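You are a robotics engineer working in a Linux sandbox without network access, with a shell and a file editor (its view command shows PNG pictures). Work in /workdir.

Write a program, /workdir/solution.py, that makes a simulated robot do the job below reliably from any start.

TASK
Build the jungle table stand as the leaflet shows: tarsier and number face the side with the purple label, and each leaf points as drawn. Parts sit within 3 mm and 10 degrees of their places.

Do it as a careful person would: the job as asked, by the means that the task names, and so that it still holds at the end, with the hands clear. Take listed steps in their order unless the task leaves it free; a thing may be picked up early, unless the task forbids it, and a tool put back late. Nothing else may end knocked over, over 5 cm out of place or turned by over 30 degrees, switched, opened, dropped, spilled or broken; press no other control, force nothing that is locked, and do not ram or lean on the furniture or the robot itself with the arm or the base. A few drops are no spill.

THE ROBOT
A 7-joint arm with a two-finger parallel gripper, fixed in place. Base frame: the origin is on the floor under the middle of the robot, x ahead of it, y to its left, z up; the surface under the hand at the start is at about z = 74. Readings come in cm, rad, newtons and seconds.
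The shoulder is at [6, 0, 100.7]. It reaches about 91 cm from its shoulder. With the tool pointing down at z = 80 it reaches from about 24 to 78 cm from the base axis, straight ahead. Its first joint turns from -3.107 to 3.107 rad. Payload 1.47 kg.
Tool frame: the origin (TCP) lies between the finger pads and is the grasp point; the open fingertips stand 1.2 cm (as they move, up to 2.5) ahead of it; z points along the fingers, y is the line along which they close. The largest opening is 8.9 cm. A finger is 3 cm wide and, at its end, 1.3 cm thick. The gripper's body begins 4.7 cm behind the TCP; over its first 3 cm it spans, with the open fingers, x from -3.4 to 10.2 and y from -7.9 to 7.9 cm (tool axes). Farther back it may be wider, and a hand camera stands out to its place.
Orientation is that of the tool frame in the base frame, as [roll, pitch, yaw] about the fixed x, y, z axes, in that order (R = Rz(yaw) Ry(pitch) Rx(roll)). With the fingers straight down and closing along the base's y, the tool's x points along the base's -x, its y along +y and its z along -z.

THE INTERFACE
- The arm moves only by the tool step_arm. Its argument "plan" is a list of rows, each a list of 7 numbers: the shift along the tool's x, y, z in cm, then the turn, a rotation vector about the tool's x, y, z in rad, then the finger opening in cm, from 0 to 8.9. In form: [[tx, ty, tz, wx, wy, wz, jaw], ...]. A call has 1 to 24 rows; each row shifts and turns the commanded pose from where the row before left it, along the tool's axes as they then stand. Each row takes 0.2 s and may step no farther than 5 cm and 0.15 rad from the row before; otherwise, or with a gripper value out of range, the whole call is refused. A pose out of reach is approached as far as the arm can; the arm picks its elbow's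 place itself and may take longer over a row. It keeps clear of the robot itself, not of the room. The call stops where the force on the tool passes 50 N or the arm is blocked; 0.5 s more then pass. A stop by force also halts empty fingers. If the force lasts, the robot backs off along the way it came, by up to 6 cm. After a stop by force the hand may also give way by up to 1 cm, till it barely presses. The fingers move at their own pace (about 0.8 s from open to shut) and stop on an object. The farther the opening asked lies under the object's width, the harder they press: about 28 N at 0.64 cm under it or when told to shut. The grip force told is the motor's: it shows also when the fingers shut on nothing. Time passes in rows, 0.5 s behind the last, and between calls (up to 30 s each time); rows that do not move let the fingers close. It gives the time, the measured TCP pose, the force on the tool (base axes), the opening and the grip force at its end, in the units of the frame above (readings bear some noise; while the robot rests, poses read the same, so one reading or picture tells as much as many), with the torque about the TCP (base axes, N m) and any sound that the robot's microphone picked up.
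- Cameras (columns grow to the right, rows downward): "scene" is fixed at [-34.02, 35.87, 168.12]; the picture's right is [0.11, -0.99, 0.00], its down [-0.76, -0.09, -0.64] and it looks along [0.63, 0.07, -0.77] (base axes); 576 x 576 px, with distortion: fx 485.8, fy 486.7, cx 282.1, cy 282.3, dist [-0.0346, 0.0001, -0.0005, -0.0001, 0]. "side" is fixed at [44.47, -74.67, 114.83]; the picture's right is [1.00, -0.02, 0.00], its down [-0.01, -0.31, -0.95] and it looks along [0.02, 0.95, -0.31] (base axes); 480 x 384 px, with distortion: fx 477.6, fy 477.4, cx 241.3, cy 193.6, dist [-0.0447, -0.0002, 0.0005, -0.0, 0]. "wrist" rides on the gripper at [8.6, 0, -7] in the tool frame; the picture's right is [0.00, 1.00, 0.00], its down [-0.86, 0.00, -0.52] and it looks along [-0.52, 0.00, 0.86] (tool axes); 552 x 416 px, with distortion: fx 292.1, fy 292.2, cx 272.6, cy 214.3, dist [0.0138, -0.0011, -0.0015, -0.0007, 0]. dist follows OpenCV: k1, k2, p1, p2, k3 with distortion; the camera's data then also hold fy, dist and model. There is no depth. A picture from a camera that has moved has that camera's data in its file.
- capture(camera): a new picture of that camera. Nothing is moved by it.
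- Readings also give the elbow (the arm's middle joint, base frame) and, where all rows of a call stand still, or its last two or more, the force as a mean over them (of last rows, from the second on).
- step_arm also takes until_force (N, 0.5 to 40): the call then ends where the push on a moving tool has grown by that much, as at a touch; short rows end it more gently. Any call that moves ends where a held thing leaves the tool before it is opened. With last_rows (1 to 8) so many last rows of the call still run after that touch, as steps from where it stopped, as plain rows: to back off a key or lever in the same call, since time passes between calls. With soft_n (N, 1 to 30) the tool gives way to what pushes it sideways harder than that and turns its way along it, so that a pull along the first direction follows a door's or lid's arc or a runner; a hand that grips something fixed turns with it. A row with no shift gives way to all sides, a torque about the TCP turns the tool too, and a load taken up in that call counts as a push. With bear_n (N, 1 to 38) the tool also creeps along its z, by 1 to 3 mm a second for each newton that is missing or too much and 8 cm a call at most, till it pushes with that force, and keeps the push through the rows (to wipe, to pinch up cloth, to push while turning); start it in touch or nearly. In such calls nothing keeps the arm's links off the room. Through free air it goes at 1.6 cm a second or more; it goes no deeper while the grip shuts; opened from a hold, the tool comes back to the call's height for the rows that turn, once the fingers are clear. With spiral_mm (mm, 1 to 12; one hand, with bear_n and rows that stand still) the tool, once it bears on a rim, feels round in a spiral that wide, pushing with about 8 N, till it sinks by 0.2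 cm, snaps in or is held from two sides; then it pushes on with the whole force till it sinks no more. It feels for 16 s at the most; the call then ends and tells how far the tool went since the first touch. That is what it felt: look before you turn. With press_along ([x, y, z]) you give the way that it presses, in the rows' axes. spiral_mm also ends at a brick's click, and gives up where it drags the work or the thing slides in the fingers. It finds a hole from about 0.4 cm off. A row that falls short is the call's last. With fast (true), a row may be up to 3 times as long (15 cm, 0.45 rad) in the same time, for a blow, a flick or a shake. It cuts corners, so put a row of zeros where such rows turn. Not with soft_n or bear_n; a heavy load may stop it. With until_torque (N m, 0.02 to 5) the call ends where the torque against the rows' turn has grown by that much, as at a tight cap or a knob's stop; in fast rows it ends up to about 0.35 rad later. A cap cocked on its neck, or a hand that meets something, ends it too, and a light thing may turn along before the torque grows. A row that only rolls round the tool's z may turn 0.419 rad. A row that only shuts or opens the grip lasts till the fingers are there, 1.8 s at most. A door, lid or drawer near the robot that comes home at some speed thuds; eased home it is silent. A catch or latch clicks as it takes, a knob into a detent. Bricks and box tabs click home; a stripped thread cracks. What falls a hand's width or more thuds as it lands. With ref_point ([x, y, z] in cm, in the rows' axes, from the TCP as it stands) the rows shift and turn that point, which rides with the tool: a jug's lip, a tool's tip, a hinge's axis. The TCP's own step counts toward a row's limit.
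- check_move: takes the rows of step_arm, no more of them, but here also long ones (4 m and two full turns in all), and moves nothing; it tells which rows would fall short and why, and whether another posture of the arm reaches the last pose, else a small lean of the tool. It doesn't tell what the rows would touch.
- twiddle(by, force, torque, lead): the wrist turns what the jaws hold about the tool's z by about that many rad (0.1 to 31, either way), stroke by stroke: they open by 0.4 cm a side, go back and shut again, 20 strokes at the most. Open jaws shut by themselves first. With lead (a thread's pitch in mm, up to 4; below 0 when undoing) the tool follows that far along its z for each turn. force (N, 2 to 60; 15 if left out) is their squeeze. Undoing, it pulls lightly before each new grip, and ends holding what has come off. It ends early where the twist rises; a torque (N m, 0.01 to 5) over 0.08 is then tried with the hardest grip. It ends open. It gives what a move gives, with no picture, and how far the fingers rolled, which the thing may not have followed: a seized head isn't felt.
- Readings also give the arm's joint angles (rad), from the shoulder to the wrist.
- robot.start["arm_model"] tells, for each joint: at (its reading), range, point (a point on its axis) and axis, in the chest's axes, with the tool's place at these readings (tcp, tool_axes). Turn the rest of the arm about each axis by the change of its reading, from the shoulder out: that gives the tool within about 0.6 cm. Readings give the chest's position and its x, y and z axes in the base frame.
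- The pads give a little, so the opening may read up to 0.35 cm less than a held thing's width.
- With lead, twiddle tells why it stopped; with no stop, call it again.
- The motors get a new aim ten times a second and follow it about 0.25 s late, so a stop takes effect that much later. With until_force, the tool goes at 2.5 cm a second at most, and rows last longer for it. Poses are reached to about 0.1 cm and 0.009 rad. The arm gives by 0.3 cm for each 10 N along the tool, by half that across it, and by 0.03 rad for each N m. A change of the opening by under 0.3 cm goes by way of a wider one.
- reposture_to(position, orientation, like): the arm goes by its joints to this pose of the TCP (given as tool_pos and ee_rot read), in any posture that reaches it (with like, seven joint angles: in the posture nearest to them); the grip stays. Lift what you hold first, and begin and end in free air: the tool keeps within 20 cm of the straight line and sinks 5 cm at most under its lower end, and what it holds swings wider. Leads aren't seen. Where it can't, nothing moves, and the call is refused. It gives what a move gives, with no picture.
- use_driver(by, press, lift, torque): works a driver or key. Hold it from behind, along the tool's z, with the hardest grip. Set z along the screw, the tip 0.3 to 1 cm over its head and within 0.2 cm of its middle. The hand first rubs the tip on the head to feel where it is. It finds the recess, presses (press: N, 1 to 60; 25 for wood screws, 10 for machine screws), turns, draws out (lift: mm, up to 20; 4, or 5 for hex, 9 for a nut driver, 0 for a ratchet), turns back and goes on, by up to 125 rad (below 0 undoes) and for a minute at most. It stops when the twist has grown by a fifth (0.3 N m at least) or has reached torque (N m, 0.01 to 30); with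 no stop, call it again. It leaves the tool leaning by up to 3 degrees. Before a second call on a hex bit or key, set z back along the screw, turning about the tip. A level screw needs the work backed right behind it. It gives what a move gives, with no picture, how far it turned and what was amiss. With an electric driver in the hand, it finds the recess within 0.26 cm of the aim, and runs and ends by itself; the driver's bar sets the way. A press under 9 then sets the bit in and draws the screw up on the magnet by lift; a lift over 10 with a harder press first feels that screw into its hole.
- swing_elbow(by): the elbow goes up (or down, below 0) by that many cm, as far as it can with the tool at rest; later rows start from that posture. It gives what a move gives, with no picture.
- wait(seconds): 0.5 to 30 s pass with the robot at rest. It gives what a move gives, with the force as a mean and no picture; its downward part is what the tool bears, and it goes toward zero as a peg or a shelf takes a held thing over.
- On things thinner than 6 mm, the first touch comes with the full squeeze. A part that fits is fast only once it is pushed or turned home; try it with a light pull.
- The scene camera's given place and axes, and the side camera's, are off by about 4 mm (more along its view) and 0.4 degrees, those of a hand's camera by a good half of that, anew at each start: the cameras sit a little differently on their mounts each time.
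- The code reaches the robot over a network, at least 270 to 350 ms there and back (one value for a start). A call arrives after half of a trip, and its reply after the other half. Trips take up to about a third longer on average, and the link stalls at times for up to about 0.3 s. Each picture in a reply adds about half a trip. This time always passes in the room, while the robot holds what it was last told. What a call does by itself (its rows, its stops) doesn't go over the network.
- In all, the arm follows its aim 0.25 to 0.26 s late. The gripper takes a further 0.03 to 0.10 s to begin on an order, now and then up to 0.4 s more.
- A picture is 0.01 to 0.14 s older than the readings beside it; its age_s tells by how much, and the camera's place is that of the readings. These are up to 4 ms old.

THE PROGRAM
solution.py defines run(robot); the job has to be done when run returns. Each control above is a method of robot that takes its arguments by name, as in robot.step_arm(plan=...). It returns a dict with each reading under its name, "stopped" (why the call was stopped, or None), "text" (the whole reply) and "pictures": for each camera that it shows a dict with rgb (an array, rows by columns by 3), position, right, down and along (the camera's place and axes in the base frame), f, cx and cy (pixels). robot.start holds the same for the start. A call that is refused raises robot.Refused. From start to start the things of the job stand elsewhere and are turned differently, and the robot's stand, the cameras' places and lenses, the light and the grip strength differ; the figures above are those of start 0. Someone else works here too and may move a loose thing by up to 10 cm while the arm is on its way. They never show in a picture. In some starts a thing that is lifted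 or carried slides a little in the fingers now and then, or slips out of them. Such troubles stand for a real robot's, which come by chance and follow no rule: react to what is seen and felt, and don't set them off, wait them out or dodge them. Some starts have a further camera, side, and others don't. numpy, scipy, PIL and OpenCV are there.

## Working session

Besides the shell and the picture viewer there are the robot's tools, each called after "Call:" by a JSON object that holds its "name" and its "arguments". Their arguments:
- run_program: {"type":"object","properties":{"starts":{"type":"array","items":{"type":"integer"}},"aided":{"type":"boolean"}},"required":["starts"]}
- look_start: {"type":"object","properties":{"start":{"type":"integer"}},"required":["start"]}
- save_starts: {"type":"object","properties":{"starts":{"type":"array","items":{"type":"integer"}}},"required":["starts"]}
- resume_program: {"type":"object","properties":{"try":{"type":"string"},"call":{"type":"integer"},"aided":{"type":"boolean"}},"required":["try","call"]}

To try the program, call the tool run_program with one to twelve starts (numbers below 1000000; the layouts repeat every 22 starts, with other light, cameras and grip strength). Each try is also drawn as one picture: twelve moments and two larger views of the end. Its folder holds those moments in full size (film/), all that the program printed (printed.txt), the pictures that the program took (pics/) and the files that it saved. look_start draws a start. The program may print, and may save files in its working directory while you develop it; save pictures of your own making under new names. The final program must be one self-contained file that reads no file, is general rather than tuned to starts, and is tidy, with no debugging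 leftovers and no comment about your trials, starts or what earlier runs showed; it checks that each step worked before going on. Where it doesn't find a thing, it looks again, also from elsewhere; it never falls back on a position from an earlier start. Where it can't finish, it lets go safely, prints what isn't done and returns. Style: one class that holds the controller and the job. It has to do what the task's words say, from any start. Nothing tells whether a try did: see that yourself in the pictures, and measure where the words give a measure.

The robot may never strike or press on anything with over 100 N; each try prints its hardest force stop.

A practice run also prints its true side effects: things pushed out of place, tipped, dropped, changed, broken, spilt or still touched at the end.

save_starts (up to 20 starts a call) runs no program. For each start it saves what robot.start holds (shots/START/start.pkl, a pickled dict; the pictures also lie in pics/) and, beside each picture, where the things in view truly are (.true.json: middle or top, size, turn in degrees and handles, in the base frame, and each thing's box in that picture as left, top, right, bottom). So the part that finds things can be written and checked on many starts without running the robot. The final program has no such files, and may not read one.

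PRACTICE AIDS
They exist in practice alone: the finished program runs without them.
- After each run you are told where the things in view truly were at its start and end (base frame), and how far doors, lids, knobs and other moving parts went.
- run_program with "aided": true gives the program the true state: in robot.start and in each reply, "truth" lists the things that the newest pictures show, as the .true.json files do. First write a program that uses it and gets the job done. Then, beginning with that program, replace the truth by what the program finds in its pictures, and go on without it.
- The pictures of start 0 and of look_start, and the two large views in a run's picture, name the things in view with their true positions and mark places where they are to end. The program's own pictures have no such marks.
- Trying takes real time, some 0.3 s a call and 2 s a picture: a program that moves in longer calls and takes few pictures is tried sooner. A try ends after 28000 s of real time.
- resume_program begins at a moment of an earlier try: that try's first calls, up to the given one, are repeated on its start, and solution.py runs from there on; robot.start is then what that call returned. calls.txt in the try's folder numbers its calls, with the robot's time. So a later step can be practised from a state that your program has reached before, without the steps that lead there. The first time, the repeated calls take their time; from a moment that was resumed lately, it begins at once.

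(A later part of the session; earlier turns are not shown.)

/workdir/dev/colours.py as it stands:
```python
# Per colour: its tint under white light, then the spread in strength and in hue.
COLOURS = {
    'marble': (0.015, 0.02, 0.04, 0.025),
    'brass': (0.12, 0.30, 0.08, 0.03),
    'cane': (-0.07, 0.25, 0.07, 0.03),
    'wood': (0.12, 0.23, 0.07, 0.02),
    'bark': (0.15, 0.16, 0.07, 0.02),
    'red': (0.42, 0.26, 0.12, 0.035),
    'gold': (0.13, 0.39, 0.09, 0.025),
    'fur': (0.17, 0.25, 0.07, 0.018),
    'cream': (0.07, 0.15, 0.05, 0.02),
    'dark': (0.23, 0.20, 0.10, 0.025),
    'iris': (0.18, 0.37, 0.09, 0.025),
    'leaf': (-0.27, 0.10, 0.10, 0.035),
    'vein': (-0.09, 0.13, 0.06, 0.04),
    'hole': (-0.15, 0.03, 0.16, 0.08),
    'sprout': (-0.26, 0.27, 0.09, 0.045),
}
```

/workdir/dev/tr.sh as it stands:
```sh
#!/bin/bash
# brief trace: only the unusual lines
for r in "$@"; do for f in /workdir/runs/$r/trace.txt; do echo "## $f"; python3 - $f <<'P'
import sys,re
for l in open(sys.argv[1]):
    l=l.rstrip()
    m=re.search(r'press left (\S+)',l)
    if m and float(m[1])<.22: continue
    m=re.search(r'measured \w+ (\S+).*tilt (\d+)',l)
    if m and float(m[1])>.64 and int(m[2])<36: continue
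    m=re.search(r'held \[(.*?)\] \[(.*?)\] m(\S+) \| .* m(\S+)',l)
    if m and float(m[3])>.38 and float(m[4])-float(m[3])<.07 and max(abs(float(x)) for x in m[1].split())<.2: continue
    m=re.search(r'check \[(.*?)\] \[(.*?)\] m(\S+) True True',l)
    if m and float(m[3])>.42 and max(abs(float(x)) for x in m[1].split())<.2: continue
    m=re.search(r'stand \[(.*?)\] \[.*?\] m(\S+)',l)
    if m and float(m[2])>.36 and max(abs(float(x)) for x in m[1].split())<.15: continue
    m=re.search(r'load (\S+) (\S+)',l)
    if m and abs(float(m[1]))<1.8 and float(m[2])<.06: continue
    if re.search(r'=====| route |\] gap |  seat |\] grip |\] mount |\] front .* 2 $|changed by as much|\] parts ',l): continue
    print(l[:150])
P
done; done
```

Call:
{"name": "run_program", "arguments": {"starts": [46,48,56,57,58,59,60,61], "aided": true}}

```text
start 46: the program ran to its end; ended at 1828 s after 792 calls; force stops 0; side effects: none; picture: runs/040_start46/film.png
truly, at the start (base frame, cm): marble plinth middle [48.2, 2.1, 75.8], turned -101.0 degrees; bamboo cane middle [52.7, 22.9, 78.4], turned -2.0 degrees; bamboo cane middle [50.2, 27.9, 78.4], turned -154.0 degrees; bamboo cane middle [60.0, 9.8, 77.9], turned -133.0 degrees; bamboo cane middle [61.1, 1.6, 77.9], turned -132.0 degrees; bamboo cane middle [39.6, 27.9, 78.4], turned 33.0 degrees; bamboo leaf middle [65.2, 48.9, 74.6], turned -77.0 degrees; bamboo leaf middle [46.9, 39.0, 75.7], turned -176.0 degrees; bamboo leaf middle [34.2, 37.1, 75.4], turned -44.0 degrees; leaf crown middle [61.3, 25.1, 77.6], turned -123.0 degrees; number sign middle [41.1, -36.2, 78.3], turned -157.0 degrees; tree stump middle [40.5, -49.3, 75.9], turned 168.0 degrees; tarsier body middle [67.2, -10.7,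 76.8], turned -142.0 degrees; tarsier head middle [76.3, -9.7, 76.4], turned 160.0 degrees; tarsier ear middle [34.0, -4.4, 75.5], turned 83.0 degrees; tarsier ear middle [65.9, -49.2, 75.5], turned -79.0 degrees
truly, at the end (base frame, cm): marble plinth middle [48.2, 2.1, 75.8], turned -101.0 degrees; bamboo cane middle [52.7, 22.9, 78.4], turned -2.0 degrees; bamboo cane middle [50.2, 27.9, 78.4], turned -154.0 degrees; bamboo cane middle [48.6, -6.2, 80.1], turned -101.0 degrees; bamboo cane middle [51.7, 9.6, 80.1], turned -11.0 degrees; bamboo cane middle [39.6, 27.9, 78.4], turned 33.0 degrees; bamboo leaf middle [65.2, 48.9, 74.6], turned -77.0 degrees; bamboo leaf middle [72.0, -20.0, 74.6], turned -22.0 degrees; bamboo leaf middle [34.2, 37.1, 75.4], turned -44.0 degrees; leaf crown middle [61.3, 25.1, 77.6], turned -123.0 degrees; number sign middle [41.1, -36.2, 78.3], turned -157.0 degrees; tree stump middle [49.4, 1.9, 78.1], turned 169.0 degrees; tarsier body middle [49.9, 1.8, 81.4], turned -100.0 degrees; tarsier head middle [49.3, 1.8, 85.2], turned -100.0 degrees; tarsier ear middle [34.0, -4.4, 75.5], turned 83.0 degrees; tarsier ear middle [65.9, -49.2, 75.5], turned -79.0 degrees
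left leaf: drop
Not done: left leaf, right leaf, middle left cane, back leaf
END 5 1828.1 179 cpu 167 wall 1846

start 48: the program ran to its end; ended at 1902 s after 790 calls; force stops 0; side effects: jungle leaf2 on the floor; picture: runs/040_start48/film.png
truly, at the start (base frame, cm): marble plinth middle [46.4, -2.1, 75.8], turned -88.0 degrees; bamboo cane middle [42.8, 35.0, 78.4], turned -8.0 degrees; bamboo cane middle [62.7, 48.3, 77.9], turned -49.0 degrees; bamboo cane middle [39.2, 22.7, 78.4], turned -135.0 degrees; bamboo cane middle [48.8, 35.3, 78.4], turned -96.0 degrees; bamboo cane middle [26.6, 14.3, 77.9], turned -25.0 degrees; bamboo leaf middle [47.2, 22.9, 75.1], turned -144.0 degrees; bamboo leaf middle [59.0, 3.8, 74.6], turned -84.0 degrees; bamboo leaf middle [34.0, 29.7, 75.9], turned -90.0 degrees; leaf crown middle [32.7, 5.9, 77.1], turned 84.0 degrees; number sign middle [42.2, -35.1, 78.3], turned -91.0 degrees; tree stump middle [70.7, -21.2, 75.9], turned 80.0 degrees; tarsier body middle [34.0, -8.6, 76.8], turned 19.0 degrees; tarsier head middle [58.8, -7.0, 76.4], turned 141.0 degrees; tarsier ear middle [36.8, -14.9, 75.5], turned 154.0 degrees; tarsier ear middle [50.0, -25.6, 76.0], turned -30.0 degrees
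truly, at the end (base frame, cm): marble plinth middle [46.5, -2.1, 75.8], turned -88.0 degrees; bamboo cane middle [43.0, 35.2, 78.4], turned -8.0 degrees; bamboo cane middle [48.3, 5.9, 86.5], turned -88.0 degrees; bamboo cane middle [39.2, 22.9, 78.4], turned -135.0 degrees; bamboo cane middle [48.7, -10.1, 80.1], turned 91.0 degrees; bamboo cane middle [48.3, 5.9, 80.1], turned 2.0 degrees; bamboo leaf middle [48.2, 9.2, 82.8], turned 92.0 degrees; bamboo leaf middle [48.8, -13.4, 82.7], turned -89.0 degrees; bamboo leaf middle [19.9, 27.3, 0.6], turned 175.0 degrees; leaf crown middle [64.2, -14.1, 77.1], turned 24.0 degrees; number sign middle [42.2, -35.1, 78.3], turned -91.0 degrees; tree stump middle [47.6, -2.1, 78.1], turned 92.0 degrees; tarsier body middle [48.1, -2.1, 81.4], turned -88.0 degrees; tarsier head middle [47.5, -2.1, 85.2], turned -88.0 degrees; tarsier ear middle [36.8, -14.9, 75.5], turned 154.0 degrees; tarsier ear middle [50.0, -25.6, 76.0], turned -30.0 degrees
left leaf: drop
left leaf: drop
right leaf: drop
right leaf: the fingers met something beside the leaf
right leaf: the fingers met something beside the leaf
right leaf: drop
back leaf: no leaf is to be seen
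back leaf: no leaf is to be seen
back leaf: no leaf is to be seen
back leaf: no leaf is to be seen
back leaf: no leaf is to be seen
back leaf: no leaf is to be seen
Not done: back leaf
END 8 1901.8 232 cpu 320 wall 2102

start 56: the program ran to its end; ended at 2298 s after 1037 calls; force stops 0; side effects: none; picture: runs/040_start56/film.png
truly, at the start (base frame, cm): marble plinth middle [43.8, 30.4, 75.8], turned -57.0 degrees; bamboo cane middle [19.4, 70.8, 77.9], turned -58.0 degrees; bamboo cane middle [15.5, 53.8, 78.4], turned 38.0 degrees; bamboo cane middle [36.7, 58.7, 77.9], turned -61.0 degrees; bamboo cane middle [61.8, 40.6, 77.9], turned -121.0 degrees; bamboo cane middle [21.4, 49.0, 78.4], turned 31.0 degrees; bamboo leaf middle [21.4, 56.4, 75.9], turned -45.0 degrees; bamboo leaf middle [25.6, 25.0, 74.6], turned 158.0 degrees; bamboo leaf middle [14.2, 36.8, 75.2], turned 52.0 degrees; leaf crown middle [25.5, 41.1, 77.6], turned 53.0 degrees; number sign middle [89.6, 6.4, 77.8], turned 25.0 degrees; tree stump middle [76.1, 25.7, 75.9], turned 128.0 degrees; tarsier body middle [53.8, 5.2, 77.3], turned -85.0 degrees; tarsier head middle [62.0, -0.5, 76.9], turned 150.0 degrees; tarsier ear middle [50.1, 46.1, 75.5], turned 65.0 degrees; tarsier ear middle [61.5, -16.1, 75.5], turned -92.0 degrees
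truly, at the end (base frame, cm): marble plinth middle [43.8, 30.4, 75.8], turned -57.0 degrees; bamboo cane middle [41.1, 38.1, 86.5], turned -148.0 degrees; bamboo cane middle [15.4, 53.8, 78.4], turned 38.0 degrees; bamboo cane middle [49.8, 24.7, 80.1], turned 123.0 degrees; bamboo cane middle [41.1, 38.1, 80.1], turned -57.0 degrees; bamboo cane middle [21.4, 49.0, 78.4], turned 31.0 degrees; bamboo leaf middle [80.1, 27.1, 74.6], turned 26.0 degrees; bamboo leaf middle [39.3, 40.9, 82.8], turned 122.0 degrees; bamboo leaf middle [51.6, 21.9, 82.7], turned -57.0 degrees; leaf crown middle [25.4, 41.1, 77.6], turned 53.0 degrees; number sign middle [89.6, 6.4, 77.8], turned 25.0 degrees; tree stump middle [44.8, 31.0, 78.1], turned 123.0 degrees; tarsier body middle [45.2, 31.2, 81.4], turned -57.0 degrees; tarsier head middle [44.7, 30.9, 85.2], turned -57.0 degrees; tarsier ear middle [59.9, 31.9, 75.5], turned 23.0 degrees; tarsier ear middle [61.5, -16.1, 75.5], turned -92.0 degrees
stump: the stump has left the fingers
body: the body has left the fingers
left leaf: drop
left leaf: drop
right leaf: drop
right leaf: drop
back leaf: drop
Not done: back leaf
END 8 2298.0 249 cpu 264 wall 2479

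start 57: the program ran to its end; ended at 2121 s after 958 calls; force stops 0; side effects: none; picture: runs/040_start57/film.png
truly, at the start (base frame, cm): marble plinth middle [44.6, 32.1, 75.8], turned 149.0 degrees; bamboo cane middle [24.8, 57.6, 78.4], turned 108.0 degrees; bamboo cane middle [26.6, 41.4, 78.4], turned -72.0 degrees; bamboo cane middle [28.4, 53.2, 78.4], turned 26.0 degrees; bamboo cane middle [33.6, 20.0, 77.9], turned -163.0 degrees; bamboo cane middle [17.2, 40.7, 78.4], turned -97.0 degrees; bamboo leaf middle [17.7, 51.4, 75.1], turned 177.0 degrees; bamboo leaf middle [16.2, 76.1, 74.6], turned 114.0 degrees; bamboo leaf middle [10.1, 45.1, 75.9], turned -45.0 degrees; leaf crown middle [24.7, 27.3, 77.1], turned -88.0 degrees; number sign middle [67.1, 4.9, 78.3], turned 1.0 degrees; tree stump middle [73.0, -4.3, 75.9], turned 152.0 degrees; tarsier body middle [65.2, 17.8, 77.3], turned 26.0 degrees; tarsier head middle [60.8, 47.9, 76.4], turned -73.0 degrees; tarsier ear middle [61.9, 25.2, 76.0], turned -111.0 degrees; tarsier ear middle [79.6, -1.8, 75.5], turned -174.0 degrees
truly, at the end (base frame, cm): marble plinth middle [44.6, 32.1, 75.8], turned 149.0 degrees; bamboo cane middle [24.8, 57.6, 78.4], turned 108.0 degrees; bamboo cane middle [50.4, 26.3, 80.1], turned 150.0 degrees; bamboo cane middle [36.7, 34.5, 80.1], turned -32.0 degrees; bamboo cane middle [33.6, 20.0, 77.9], turned -163.0 degrees; bamboo cane middle [17.2, 40.7, 78.4], turned -97.0 degrees; bamboo leaf middle [64.9, -16.0, 74.6], turned 165.0 degrees; bamboo leaf middle [75.1, 31.0, 74.6], turned 33.0 degrees; bamboo leaf middle [53.3, 24.6, 82.7], turned -31.0 degrees; leaf crown middle [24.7, 27.3, 77.1], turned -88.0 degrees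; number sign middle [67.2, 4.7, 78.3], turned 1.0 degrees; tree stump middle [43.9, 31.1, 78.1], turned -121.0 degrees; tarsier body middle [43.6, 30.6, 81.4], turned 149.0 degrees; tarsier head middle [43.9, 31.1, 85.2], turned 149.0 degrees; tarsier ear middle [59.8, 24.1, 76.0], turned -116.0 degrees; tarsier ear middle [79.6, -1.8, 75.5], turned -174.0 degrees
stump: the stump has left the fingers
left leaf: the leaf has left the fingers
left leaf: drop
left leaf: drop
right leaf: drop
Not done: right leaf, middle left cane, back leaf
END 6 2120.8 230 cpu 229 wall 2434

start 58: the program ran to its end; ended at 3226 s after 1183 calls; force stops 0; side effects: none; picture: runs/040_start58/film.png
truly, at the start (base frame, cm): marble plinth middle [45.9, -2.4, 75.8], turned -92.0 degrees; bamboo cane middle [46.8, 21.4, 78.4], turned 28.0 degrees; bamboo cane middle [60.9, -1.4, 77.9], turned 65.0 degrees; bamboo cane middle [60.0, 5.8, 77.9], turned -129.0 degrees; bamboo cane middle [59.1, 26.4, 78.4], turned 13.0 degrees; bamboo cane middle [43.6, 13.9, 78.4], turned 73.0 degrees; bamboo leaf middle [59.5, 38.3, 75.2], turned -91.0 degrees; bamboo leaf middle [42.0, 29.7, 75.9], turned -90.0 degrees; bamboo leaf middle [30.1, 18.6, 75.3], turned -109.0 degrees; leaf crown middle [35.1, 3.8, 77.1], turned 173.0 degrees; number sign middle [39.7, -40.0, 78.3], turned 39.0 degrees; tree stump middle [51.0, -34.4, 76.4], turned -43.0 degrees; tarsier body middle [31.6, -4.2, 76.8], turned -117.0 degrees; tarsier head middle [57.3, -25.7, 76.9], turned -178.0 degrees; tarsier ear middle [79.1, -21.7, 75.5], turned 157.0 degrees; tarsier ear middle [32.7, -11.8, 75.5], turned -108.0 degrees
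truly, at the end (base frame, cm): marble plinth middle [45.9, -2.4, 75.8], turned -92.0 degrees; bamboo cane middle [47.3, 22.5, 75.9], turned 64.0 degrees; bamboo cane middle [48.2, 5.5, 80.1], turned 178.0 degrees; bamboo cane middle [48.2, 5.5, 86.5], turned 178.0 degrees; bamboo cane middle [55.0, 32.1, 78.4], turned 31.0 degrees; bamboo cane middle [47.7, -10.4, 80.1], turned -2.0 degrees; bamboo leaf middle [40.0, 10.5, 74.6], turned -164.0 degrees; bamboo leaf middle [47.5, -13.8, 82.7], turned -92.0 degrees; bamboo leaf middle [48.3, 8.8, 82.8], turned 88.0 degrees; leaf crown middle [63.1, -12.9, 77.1], turned 113.0 degrees; number sign middle [39.7, -40.1, 78.3], turned 38.0 degrees; tree stump middle [47.1, -2.5, 78.1], turned -1.0 degrees; tarsier body middle [47.6, -2.5, 81.4], turned -91.0 degrees; tarsier head middle [47.0, -2.5, 85.2], turned -91.0 degrees; tarsier ear middle [79.1, -21.7, 75.5], turned 157.0 degrees; tarsier ear middle [32.7, -11.8, 75.5], turned -108.0 degrees
head: the head has left the fingers
low right cane: the cane has left the fingers
left leaf: drop
left leaf: the fingers did not close on the leaf as they should
left leaf: drop
left leaf: the leaf has left the fingers
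right leaf: drop
right leaf: the fingers met something beside the leaf
right leaf: drop
back leaf: drop
back leaf: the fingers met something beside the leaf
back leaf: the fingers met something beside the leaf
back leaf: the fingers met something beside the leaf
back leaf: the fingers met something beside the leaf
back leaf: the fingers met something beside the leaf
back leaf: the fingers met something beside the leaf
back leaf: the fingers met something beside the leaf
back leaf: the fingers met something beside the leaf
back leaf: the fingers met something beside the leaf
back leaf: the fingers met something beside the leaf
back leaf: the fingers met something beside the leaf
back leaf: the fingers met something beside the leaf
back leaf: the fingers met something beside the leaf
back leaf: the fingers met something beside the leaf
back leaf: the fingers met something beside the leaf
back leaf: the fingers met something beside the leaf
back leaf: the fingers met something beside the leaf
back leaf: the fingers met something beside the leaf
Not done: back leaf
END 8 3225.3 290 cpu 573 wall 3762

start 59: the program ran to its end; ended at 1511 s after 630 calls; force stops 0; side effects: none; picture: runs/040_start59/film.png
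truly, at the start (base frame, cm): marble plinth middle [37.3, 30.0, 75.8], turned -47.0 degrees; bamboo cane middle [1.8, 49.7, 78.4], turned -83.0 degrees; bamboo cane middle [14.0, 59.5, 78.4], turned 34.0 degrees; bamboo cane middle [46.9, 45.6, 77.9], turned -128.0 degrees; bamboo cane middle [48.7, 40.5, 77.9], turned 77.0 degrees; bamboo cane middle [35.1, 17.3, 77.9], turned -55.0 degrees; bamboo leaf middle [14.9, 66.3, 75.3], turned 143.0 degrees; bamboo leaf middle [26.7, 57.5, 75.1], turned -9.0 degrees; bamboo leaf middle [26.7, 20.5, 74.6], turned 3.0 degrees; leaf crown middle [24.0, 44.5, 77.6], turned 171.0 degrees; number sign middle [67.7, 20.2, 78.3], turned 22.0 degrees; tree stump middle [59.1, 0.4, 76.4], turned 48.0 degrees; tarsier body middle [55.6, 51.3, 76.8], turned 98.0 degrees; tarsier head middle [72.3, -2.6, 76.4], turned -108.0 degrees; tarsier ear middle [55.1, 10.4, 76.0], turned 6.0 degrees; tarsier ear middle [68.0, 8.7, 76.0], turned 166.0 degrees
truly, at the end (base frame, cm): marble plinth middle [37.3, 30.0, 75.8], turned -47.0 degrees; bamboo cane middle [1.8, 49.7, 78.4], turned -83.0 degrees; bamboo cane middle [33.3, 37.2, 86.5], turned -46.0 degrees; bamboo cane middle [44.2, 25.5, 80.1], turned 133.0 degrees; bamboo cane middle [33.3, 37.2, 80.1], turned 134.0 degrees; bamboo cane middle [35.1, 17.3, 77.9], turned -55.0 degrees; bamboo leaf middle [46.5, 23.1, 82.7], turned -46.0 degrees; bamboo leaf middle [35.7, 39.5, 89.1], turned 44.0 degrees; bamboo leaf middle [31.1, 39.6, 82.8], turned 134.0 degrees; leaf crown middle [24.0, 44.5, 77.6], turned 171.0 degrees; number sign middle [67.7, 20.2, 78.3], turned 22.0 degrees; tree stump middle [38.2, 30.8, 78.1], turned 133.0 degrees; tarsier body middle [38.5, 31.1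, 81.4], turned -47.0 degrees; tarsier head middle [38.1, 30.7, 85.2], turned -47.0 degrees; tarsier ear middle [54.9, 10.5, 76.0], turned 6.0 degrees; tarsier ear middle [67.8, 8.7, 76.0], turned 166.0 degrees
left leaf: drop
left leaf: drop
right leaf: drop
right leaf: drop
back leaf: drop
back leaf: drop
The stand is built.
END 9 1510.4 156 cpu 172 wall 1601

start 60: the program ran to its end; ended at 2846 s after 1067 calls; force stops 0; side effects: none; picture: runs/040_start60/film.png
truly, at the start (base frame, cm): marble plinth middle [53.0, 11.7, 75.8], turned 66.0 degrees; bamboo cane middle [40.9, 36.1, 78.4], turned -85.0 degrees; bamboo cane middle [49.3, 30.2, 78.4], turned -63.0 degrees; bamboo cane middle [39.3, 13.5, 77.9], turned 171.0 degrees; bamboo cane middle [72.1, 13.9, 77.9], turned 52.0 degrees; bamboo cane middle [32.4, 45.5, 77.9], turned 57.0 degrees; bamboo leaf middle [55.0, 44.7, 75.9], turned -90.0 degrees; bamboo leaf middle [63.2, 37.3, 75.6], turned -37.0 degrees; bamboo leaf middle [39.0, 44.7, 75.9], turned -90.0 degrees; leaf crown middle [35.9, 29.6, 77.6], turned 166.0 degrees; number sign middle [71.0, -24.2, 77.8], turned 42.0 degrees; tree stump middle [38.3, -24.9, 76.4], turned 37.0 degrees; tarsier body middle [60.0, -40.4, 76.8], turned 125.0 degrees; tarsier head middle [78.0, 4.0, 76.4], turned 37.0 degrees; tarsier ear middle [65.8, 2.3, 75.5], turned 139.0 degrees; tarsier ear middle [49.6, -22.4, 76.0], turned -134.0 degrees
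truly, at the end (base frame, cm): marble plinth middle [53.0, 11.7, 75.8], turned 66.0 degrees; bamboo cane middle [40.9, 36.1, 78.4], turned -85.0 degrees; bamboo cane middle [48.0, 5.2, 80.1], turned -23.0 degrees; bamboo cane middle [38.9, 13.3, 77.9], turned 171.0 degrees; bamboo cane middle [54.4, 19.8, 80.1], turned 156.0 degrees; bamboo cane middle [48.0, 5.2, 86.5], turned -23.0 degrees; bamboo leaf middle [44.9, 6.5, 89.1], turned 156.0 degrees; bamboo leaf middle [55.7, 22.9, 82.7], turned 66.0 degrees; bamboo leaf middle [46.7, 2.2, 82.8], turned -113.0 degrees; leaf crown middle [58.8, -35.0, 77.1], turned 106.0 degrees; number sign middle [71.0, -24.2, 77.8], turned 42.0 degrees; tree stump middle [51.9, 12.2, 78.1], turned 67.0 degrees; tarsier body middle [51.5, 12.4, 81.4], turned 67.0 degrees; tarsier head middle [52.0, 12.2, 85.2], turned 67.0 degrees; tarsier ear middle [65.8, 2.3, 75.5], turned 139.0 degrees; tarsier ear middle [49.6, -22.4, 76.0], turned -134.0 degrees
left leaf: drop
left leaf: drop
right leaf: drop
right leaf: the fingers met something beside the leaf
right leaf: the fingers met something beside the leaf
right leaf: the fingers met something beside the leaf
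right leaf: the fingers met something beside the leaf
right leaf: the fingers met something beside the leaf
right leaf: the fingers met something beside the leaf
right leaf: drop
right leaf: the fingers met something beside the leaf
back leaf: the leaf has left the fingers
back leaf: drop
The stand is built.
END 9 2845.7 247 cpu 560 wall 3374

start 61: the program ran to its end; ended at 1916 s after 792 calls; force stops 0; side effects: none; picture: runs/040_start61/film.png
truly, at the start (base frame, cm): marble plinth middle [43.0, 5.3, 75.8], turned 0.0 degrees; bamboo cane middle [54.2, 51.4, 77.9], turned 81.0 degrees; bamboo cane middle [39.7, 39.8, 78.4], turned -137.0 degrees; bamboo cane middle [62.6, 32.8, 77.9], turned 16.0 degrees; bamboo cane middle [51.6, 44.7, 78.4], turned -97.0 degrees; bamboo cane middle [30.1, 16.9, 77.9], turned -127.0 degrees; bamboo leaf middle [35.8, 28.4, 75.1], turned -153.0 degrees; bamboo leaf middle [54.3, 20.8, 75.2], turned 74.0 degrees; bamboo leaf middle [34.0, 39.7, 75.9], turned -90.0 degrees; leaf crown middle [46.7, 27.4, 77.6], turned -71.0 degrees; number sign middle [70.7, -7.7, 77.8], turned -67.0 degrees; tree stump middle [31.8, -21.7, 76.4], turned -94.0 degrees; tarsier body middle [73.8, 0.5, 76.8], turned 145.0 degrees; tarsier head middle [47.6, -31.8, 76.9], turned -7.0 degrees; tarsier ear middle [39.0, -26.2, 76.0], turned -116.0 degrees; tarsier ear middle [66.8, -42.1, 75.5], turned 59.0 degrees
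truly, at the end (base frame, cm): marble plinth middle [43.0, 5.3, 75.8], turned 0.0 degrees; bamboo cane middle [35.0, 7.3, 86.5], turned 0.0 degrees; bamboo cane middle [39.7, 39.8, 78.4], turned -137.0 degrees; bamboo cane middle [35.0, 7.3, 80.1], turned 0.0 degrees; bamboo cane middle [51.0, 7.3, 80.1], turned 180.0 degrees; bamboo cane middle [30.1, 16.9, 77.9], turned -127.0 degrees; bamboo leaf middle [31.7, 7.4, 82.8], turned 180.0 degrees; bamboo leaf middle [35.0, 10.6, 89.1], turned 90.0 degrees; bamboo leaf middle [54.3, 7.3, 82.7], turned 0.0 degrees; leaf crown middle [46.7, 27.4, 77.6], turned -71.0 degrees; number sign middle [70.7, -7.7, 77.8], turned -67.0 degrees; tree stump middle [43.0, 6.5, 78.1], turned -90.0 degrees; tarsier body middle [43.0, 7.0, 81.4], turned 0.0 degrees; tarsier head middle [43.0, 6.4, 85.2], turned 0.0 degrees; tarsier ear middle [39.1, -25.9, 76.0], turned -117.0 degrees; tarsier ear middle [66.8, -42.1, 75.5], turned 59.0 degrees
left leaf: drop
left leaf: the fingers met something beside the leaf
left leaf: the fingers met something beside the leaf
left leaf: the fingers met something beside the leaf
left leaf: the fingers met something beside the leaf
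left leaf: the fingers met something beside the leaf
left leaf: the fingers met something beside the leaf
left leaf: the fingers met something beside the leaf
left leaf: drop
left leaf: the fingers met something beside the leaf
right leaf: drop
right leaf: drop
back leaf: drop
back leaf: drop
The stand is built.
END 9 1915.4 204 cpu 245 wall 2124
```

```bash
cd /workdir; for s in 46 56 57; do echo "## $s"; grep -E "measured leaf|set down|grip w" runs/040_start$s/trace.txt | tail -n 9 | cut -c1-118; done
```

```text
## 46
[1708s p169] measured leaf 0.96 [ 68.75 -18.78  75.42] yaw 179 tilt 170 loose 12 clutter 452
[1708s p169] grip w2.68 cost 38.97 [ 0.33 -0.06 -1.34] pitch 170 q [-0.34  0.93  0.17  0.96 -0.15  1.27 -1.46]
[1727s p170] set down [ 68.77 -18.74  75.47] tilt 170
[1751s p173] measured leaf 0.96 [ 68.8  -18.76  75.43] yaw -178 tilt 170 loose 12 clutter 486
[1751s p173] grip w2.68 cost 38.98 [ 0.33 -0.07 -1.35] pitch 170 q [-0.34  0.93  0.17  0.95 -0.14  1.28 -1.48]
[1770s p174] set down [ 68.78 -19.74  75.47] tilt 170
[1797s p177] measured leaf 0.91 [ 68.78 -19.78  75.39] yaw 179 tilt 170 loose 12 clutter 329
[1797s p177] grip w2.68 cost 38.99 [ 0.32 -0.06 -1.34] pitch 170 q [-0.41  0.96  0.3   0.92 -0.26  1.29 -1.42]
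[1816s p178] set down [ 68.77 -18.76  75.48] tilt 170
## 56
[2189s p239] measured leaf 0.92 [64.77 46.5  75.38] yaw -130 tilt 170 loose 9 clutter 0
[2189s p239] grip w2.68 cost 40.19 [ 0.38 -0.08 -1.89] pitch 170 q [ 0.46  0.79  0.4   1.3  -0.42  0.78 -1.28]
[2209s p240] set down [64.87 46.52 75.43] tilt 170
[2227s p243] measured leaf 0.92 [64.72 46.44 75.38] yaw -126 tilt 169 loose 9 clutter 1
[2227s p243] grip w2.67 cost 40.20 [ 0.39 -0.1  -1.89] pitch 171 q [ 0.46  0.79  0.4   1.29 -0.42  0.78 -1.28]
[2246s p244] set down [63.88 46.48 75.42] tilt 169
[2266s p247] measured leaf 0.91 [63.87 46.54 75.43] yaw -176 tilt 170 loose 9 clutter 0
[2266s p247] grip w2.68 cost 40.81 [-0.03 -0.01 -1.72] pitch 160 q [ 0.59  0.9   0.12  1.11 -0.13  0.79  0.06]
[2284s p248] set down [76.87 25.52 75.46] tilt 170
## 57
[2013s p220] measured leaf 0.86 [76.55 21.63 75.41] yaw -154 tilt 170 loose 9 clutter 323
[2013s p220] grip w2.68 cost 40.17 [ 0.36 -0.07 -1.9 ] pitch 170 q [ 0.2   0.88  0.18  1.16 -0.2   0.78 -0.41]
[2030s p221] set down [75.55 20.67 75.48] tilt 170
[2052s p224] measured leaf 0.90 [75.48 20.8  75.42] yaw 163 tilt 170 loose 9 clutter 527
[2052s p224] grip w3.67 cost 43.33 [ 4.59  0.08 -0.79] pitch 160 q [ 0.19  0.82  0.17  1.25 -0.19  0.73 -0.4 ]
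[2071s p225] set down [71.13 34.06 75.46] tilt 170
[2093s p228] measured leaf 0.88 [71.18 34.08 75.44] yaw -171 tilt 170 loose 9 clutter 4
[2093s p228] grip w2.68 cost 40.16 [-0.71 -0.16 -1.59] pitch 180 q [ 0.41  0.88  0.12  1.14 -0.13  0.78  0.07]
[2109s p229] set down [72.1  29.11 75.46] tilt 170
```

```bash
cd /workdir; echo "## 48"; dev/tr.sh 040_start48 | grep -n -i -E "DROP|sound|gone|thud" | tail -8 | cut -c1-120; echo "## 58"; dev/tr.sh 040_start58 | grep -v -E "aside|tight" | tail -n 60 | head -24 | cut -c1-125
```

```text
## 48
18:[547s p68] !! left leaf drop
25:[741s p86] DROP leaf 0 [ 1.42 -6.51 12.06]
26:[742s p86] SOUND ['heard: thud']
27:[742s p86] !! right leaf drop
80:[1449s p140] DROP leaf 0 [-4.62 -1.53 14.16]
81:[1450s p140] SOUND ['heard: thud']
82:[1450s p140] !! right leaf drop
83:[1452s p140] SOUND ['heard: thud']
## 58
[2178s p208] measured leaf 0.67 [42.59 10.34 75.41] yaw 33 tilt 170 loose 7 clutter 312
[2216s p211] set down [ 63. -13.  74.] tilt 0
[2243s p214] measured leaf 0.86 [42.61 10.36 75.4 ] yaw 38 tilt 170 loose 7 clutter 560
[2255s p215] !! back leaf the fingers met something beside the leaf
[2268s p217] measured leaf 0.87 [42.62 10.35 75.42] yaw 36 tilt 170 loose 7 clutter 507
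[2280s p218] !! back leaf the fingers met something beside the leaf
[2293s p220] measured leaf 0.86 [42.62 10.34 75.39] yaw 42 tilt 169 loose 7 clutter 515
[2307s p221] !! back leaf the fingers met something beside the leaf
[2319s p223] measured leaf 0.85 [42.6  10.35 75.39] yaw 38 tilt 170 loose 7 clutter 537
[2339s p223] dragged leaf True [-3.53 -0.99  0.  ] [35.48  9.22 77.1 ] lean 20
[2365s p227] measured leaf 0.88 [42.46 10.57 75.4 ] yaw 41 tilt 170 loose 7 clutter 519
[2365s p227] measured leaf 0.88 [42.46 10.57 75.4 ] yaw 41 tilt 170 loose 7 clutter 519
[2378s p228] !! back leaf the fingers met something beside the leaf
[2402s p230] measured leaf 0.84 [42.44 10.56 75.38] yaw 35 tilt 170 loose 7 clutter 273
[2417s p231] !! back leaf the fingers met something beside the leaf
[2442s p233] measured leaf 0.85 [42.44 10.55 75.42] yaw 32 tilt 170 loose 7 clutter 297
[2456s p234] !! back leaf the fingers met something beside the leaf
[2481s p236] measured leaf 0.83 [42.45 10.57 75.41] yaw 35 tilt 170 loose 7 clutter 295
[2509s p236] pushed leaf True [1.4  0.92 0.  ] [37.23  8.67 77.26] lean 0
[2533s p238] measured leaf 0.85 [42.61 10.54 75.39] yaw -10 tilt 170 loose 7 clutter 290
[2549s p239] !! back leaf the fingers met something beside the leaf
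[2561s p241] measured leaf 0.85 [42.6  10.57 75.4 ] yaw -8 tilt 170 loose 7 clutter 483
[2574s p242] !! back leaf the fingers met something beside the leaf
[2599s p244] measured leaf 0.84 [42.62 10.58 75.38] yaw -9 tilt 170 loose 7 clutter 223
```

```bash
cd /workdir; ls; wc -l src/*.py; cat dev/make.py; ls runs | tail -30
```

```text
dev
pics
runs
shots
solution.py
src
start0
v
   266 src/a_geo.py
   233 src/b_vis.py
   356 src/c_find.py
   369 src/d_plan.py
   860 src/e_job.py
  2084 total
import sys,glob,os; sys.path.insert(0,'/workdir/dev')
import shapes
s='\n\n'.join(open(f).read() for f in sorted(glob.glob('/workdir/src/*.py')))
s=s.replace('#SHAPES\n',shapes.alltext()).replace('#COLOURS\n',open('/workdir/dev/colours.py').read())
for a in sys.argv[1:2]: s+='\n\n'+open(f'/workdir/dev/{a}.py').read()
if len(sys.argv)>2: s=s.replace('RESUME = None',f'RESUME = ({sys.argv[2]!r}, {sys.argv[3]})')
compile(s,'solution.py','exec'); open('/workdir/solution.py','w').write(s); print(s.count('\n'),'lines')
036_start248
036_start249
036_start250
036_start251
037_start1
037_start10
037_start5
038_start10
038_start2
038_start5
039_start44
039_start45
039_start46
039_start47
039_start48
039_start49
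039_start50
039_start51
039_start52
039_start53
039_start54
039_start55
040_start46
040_start48
040_start56
040_start57
040_start58
040_start59
040_start60
040_start61
```

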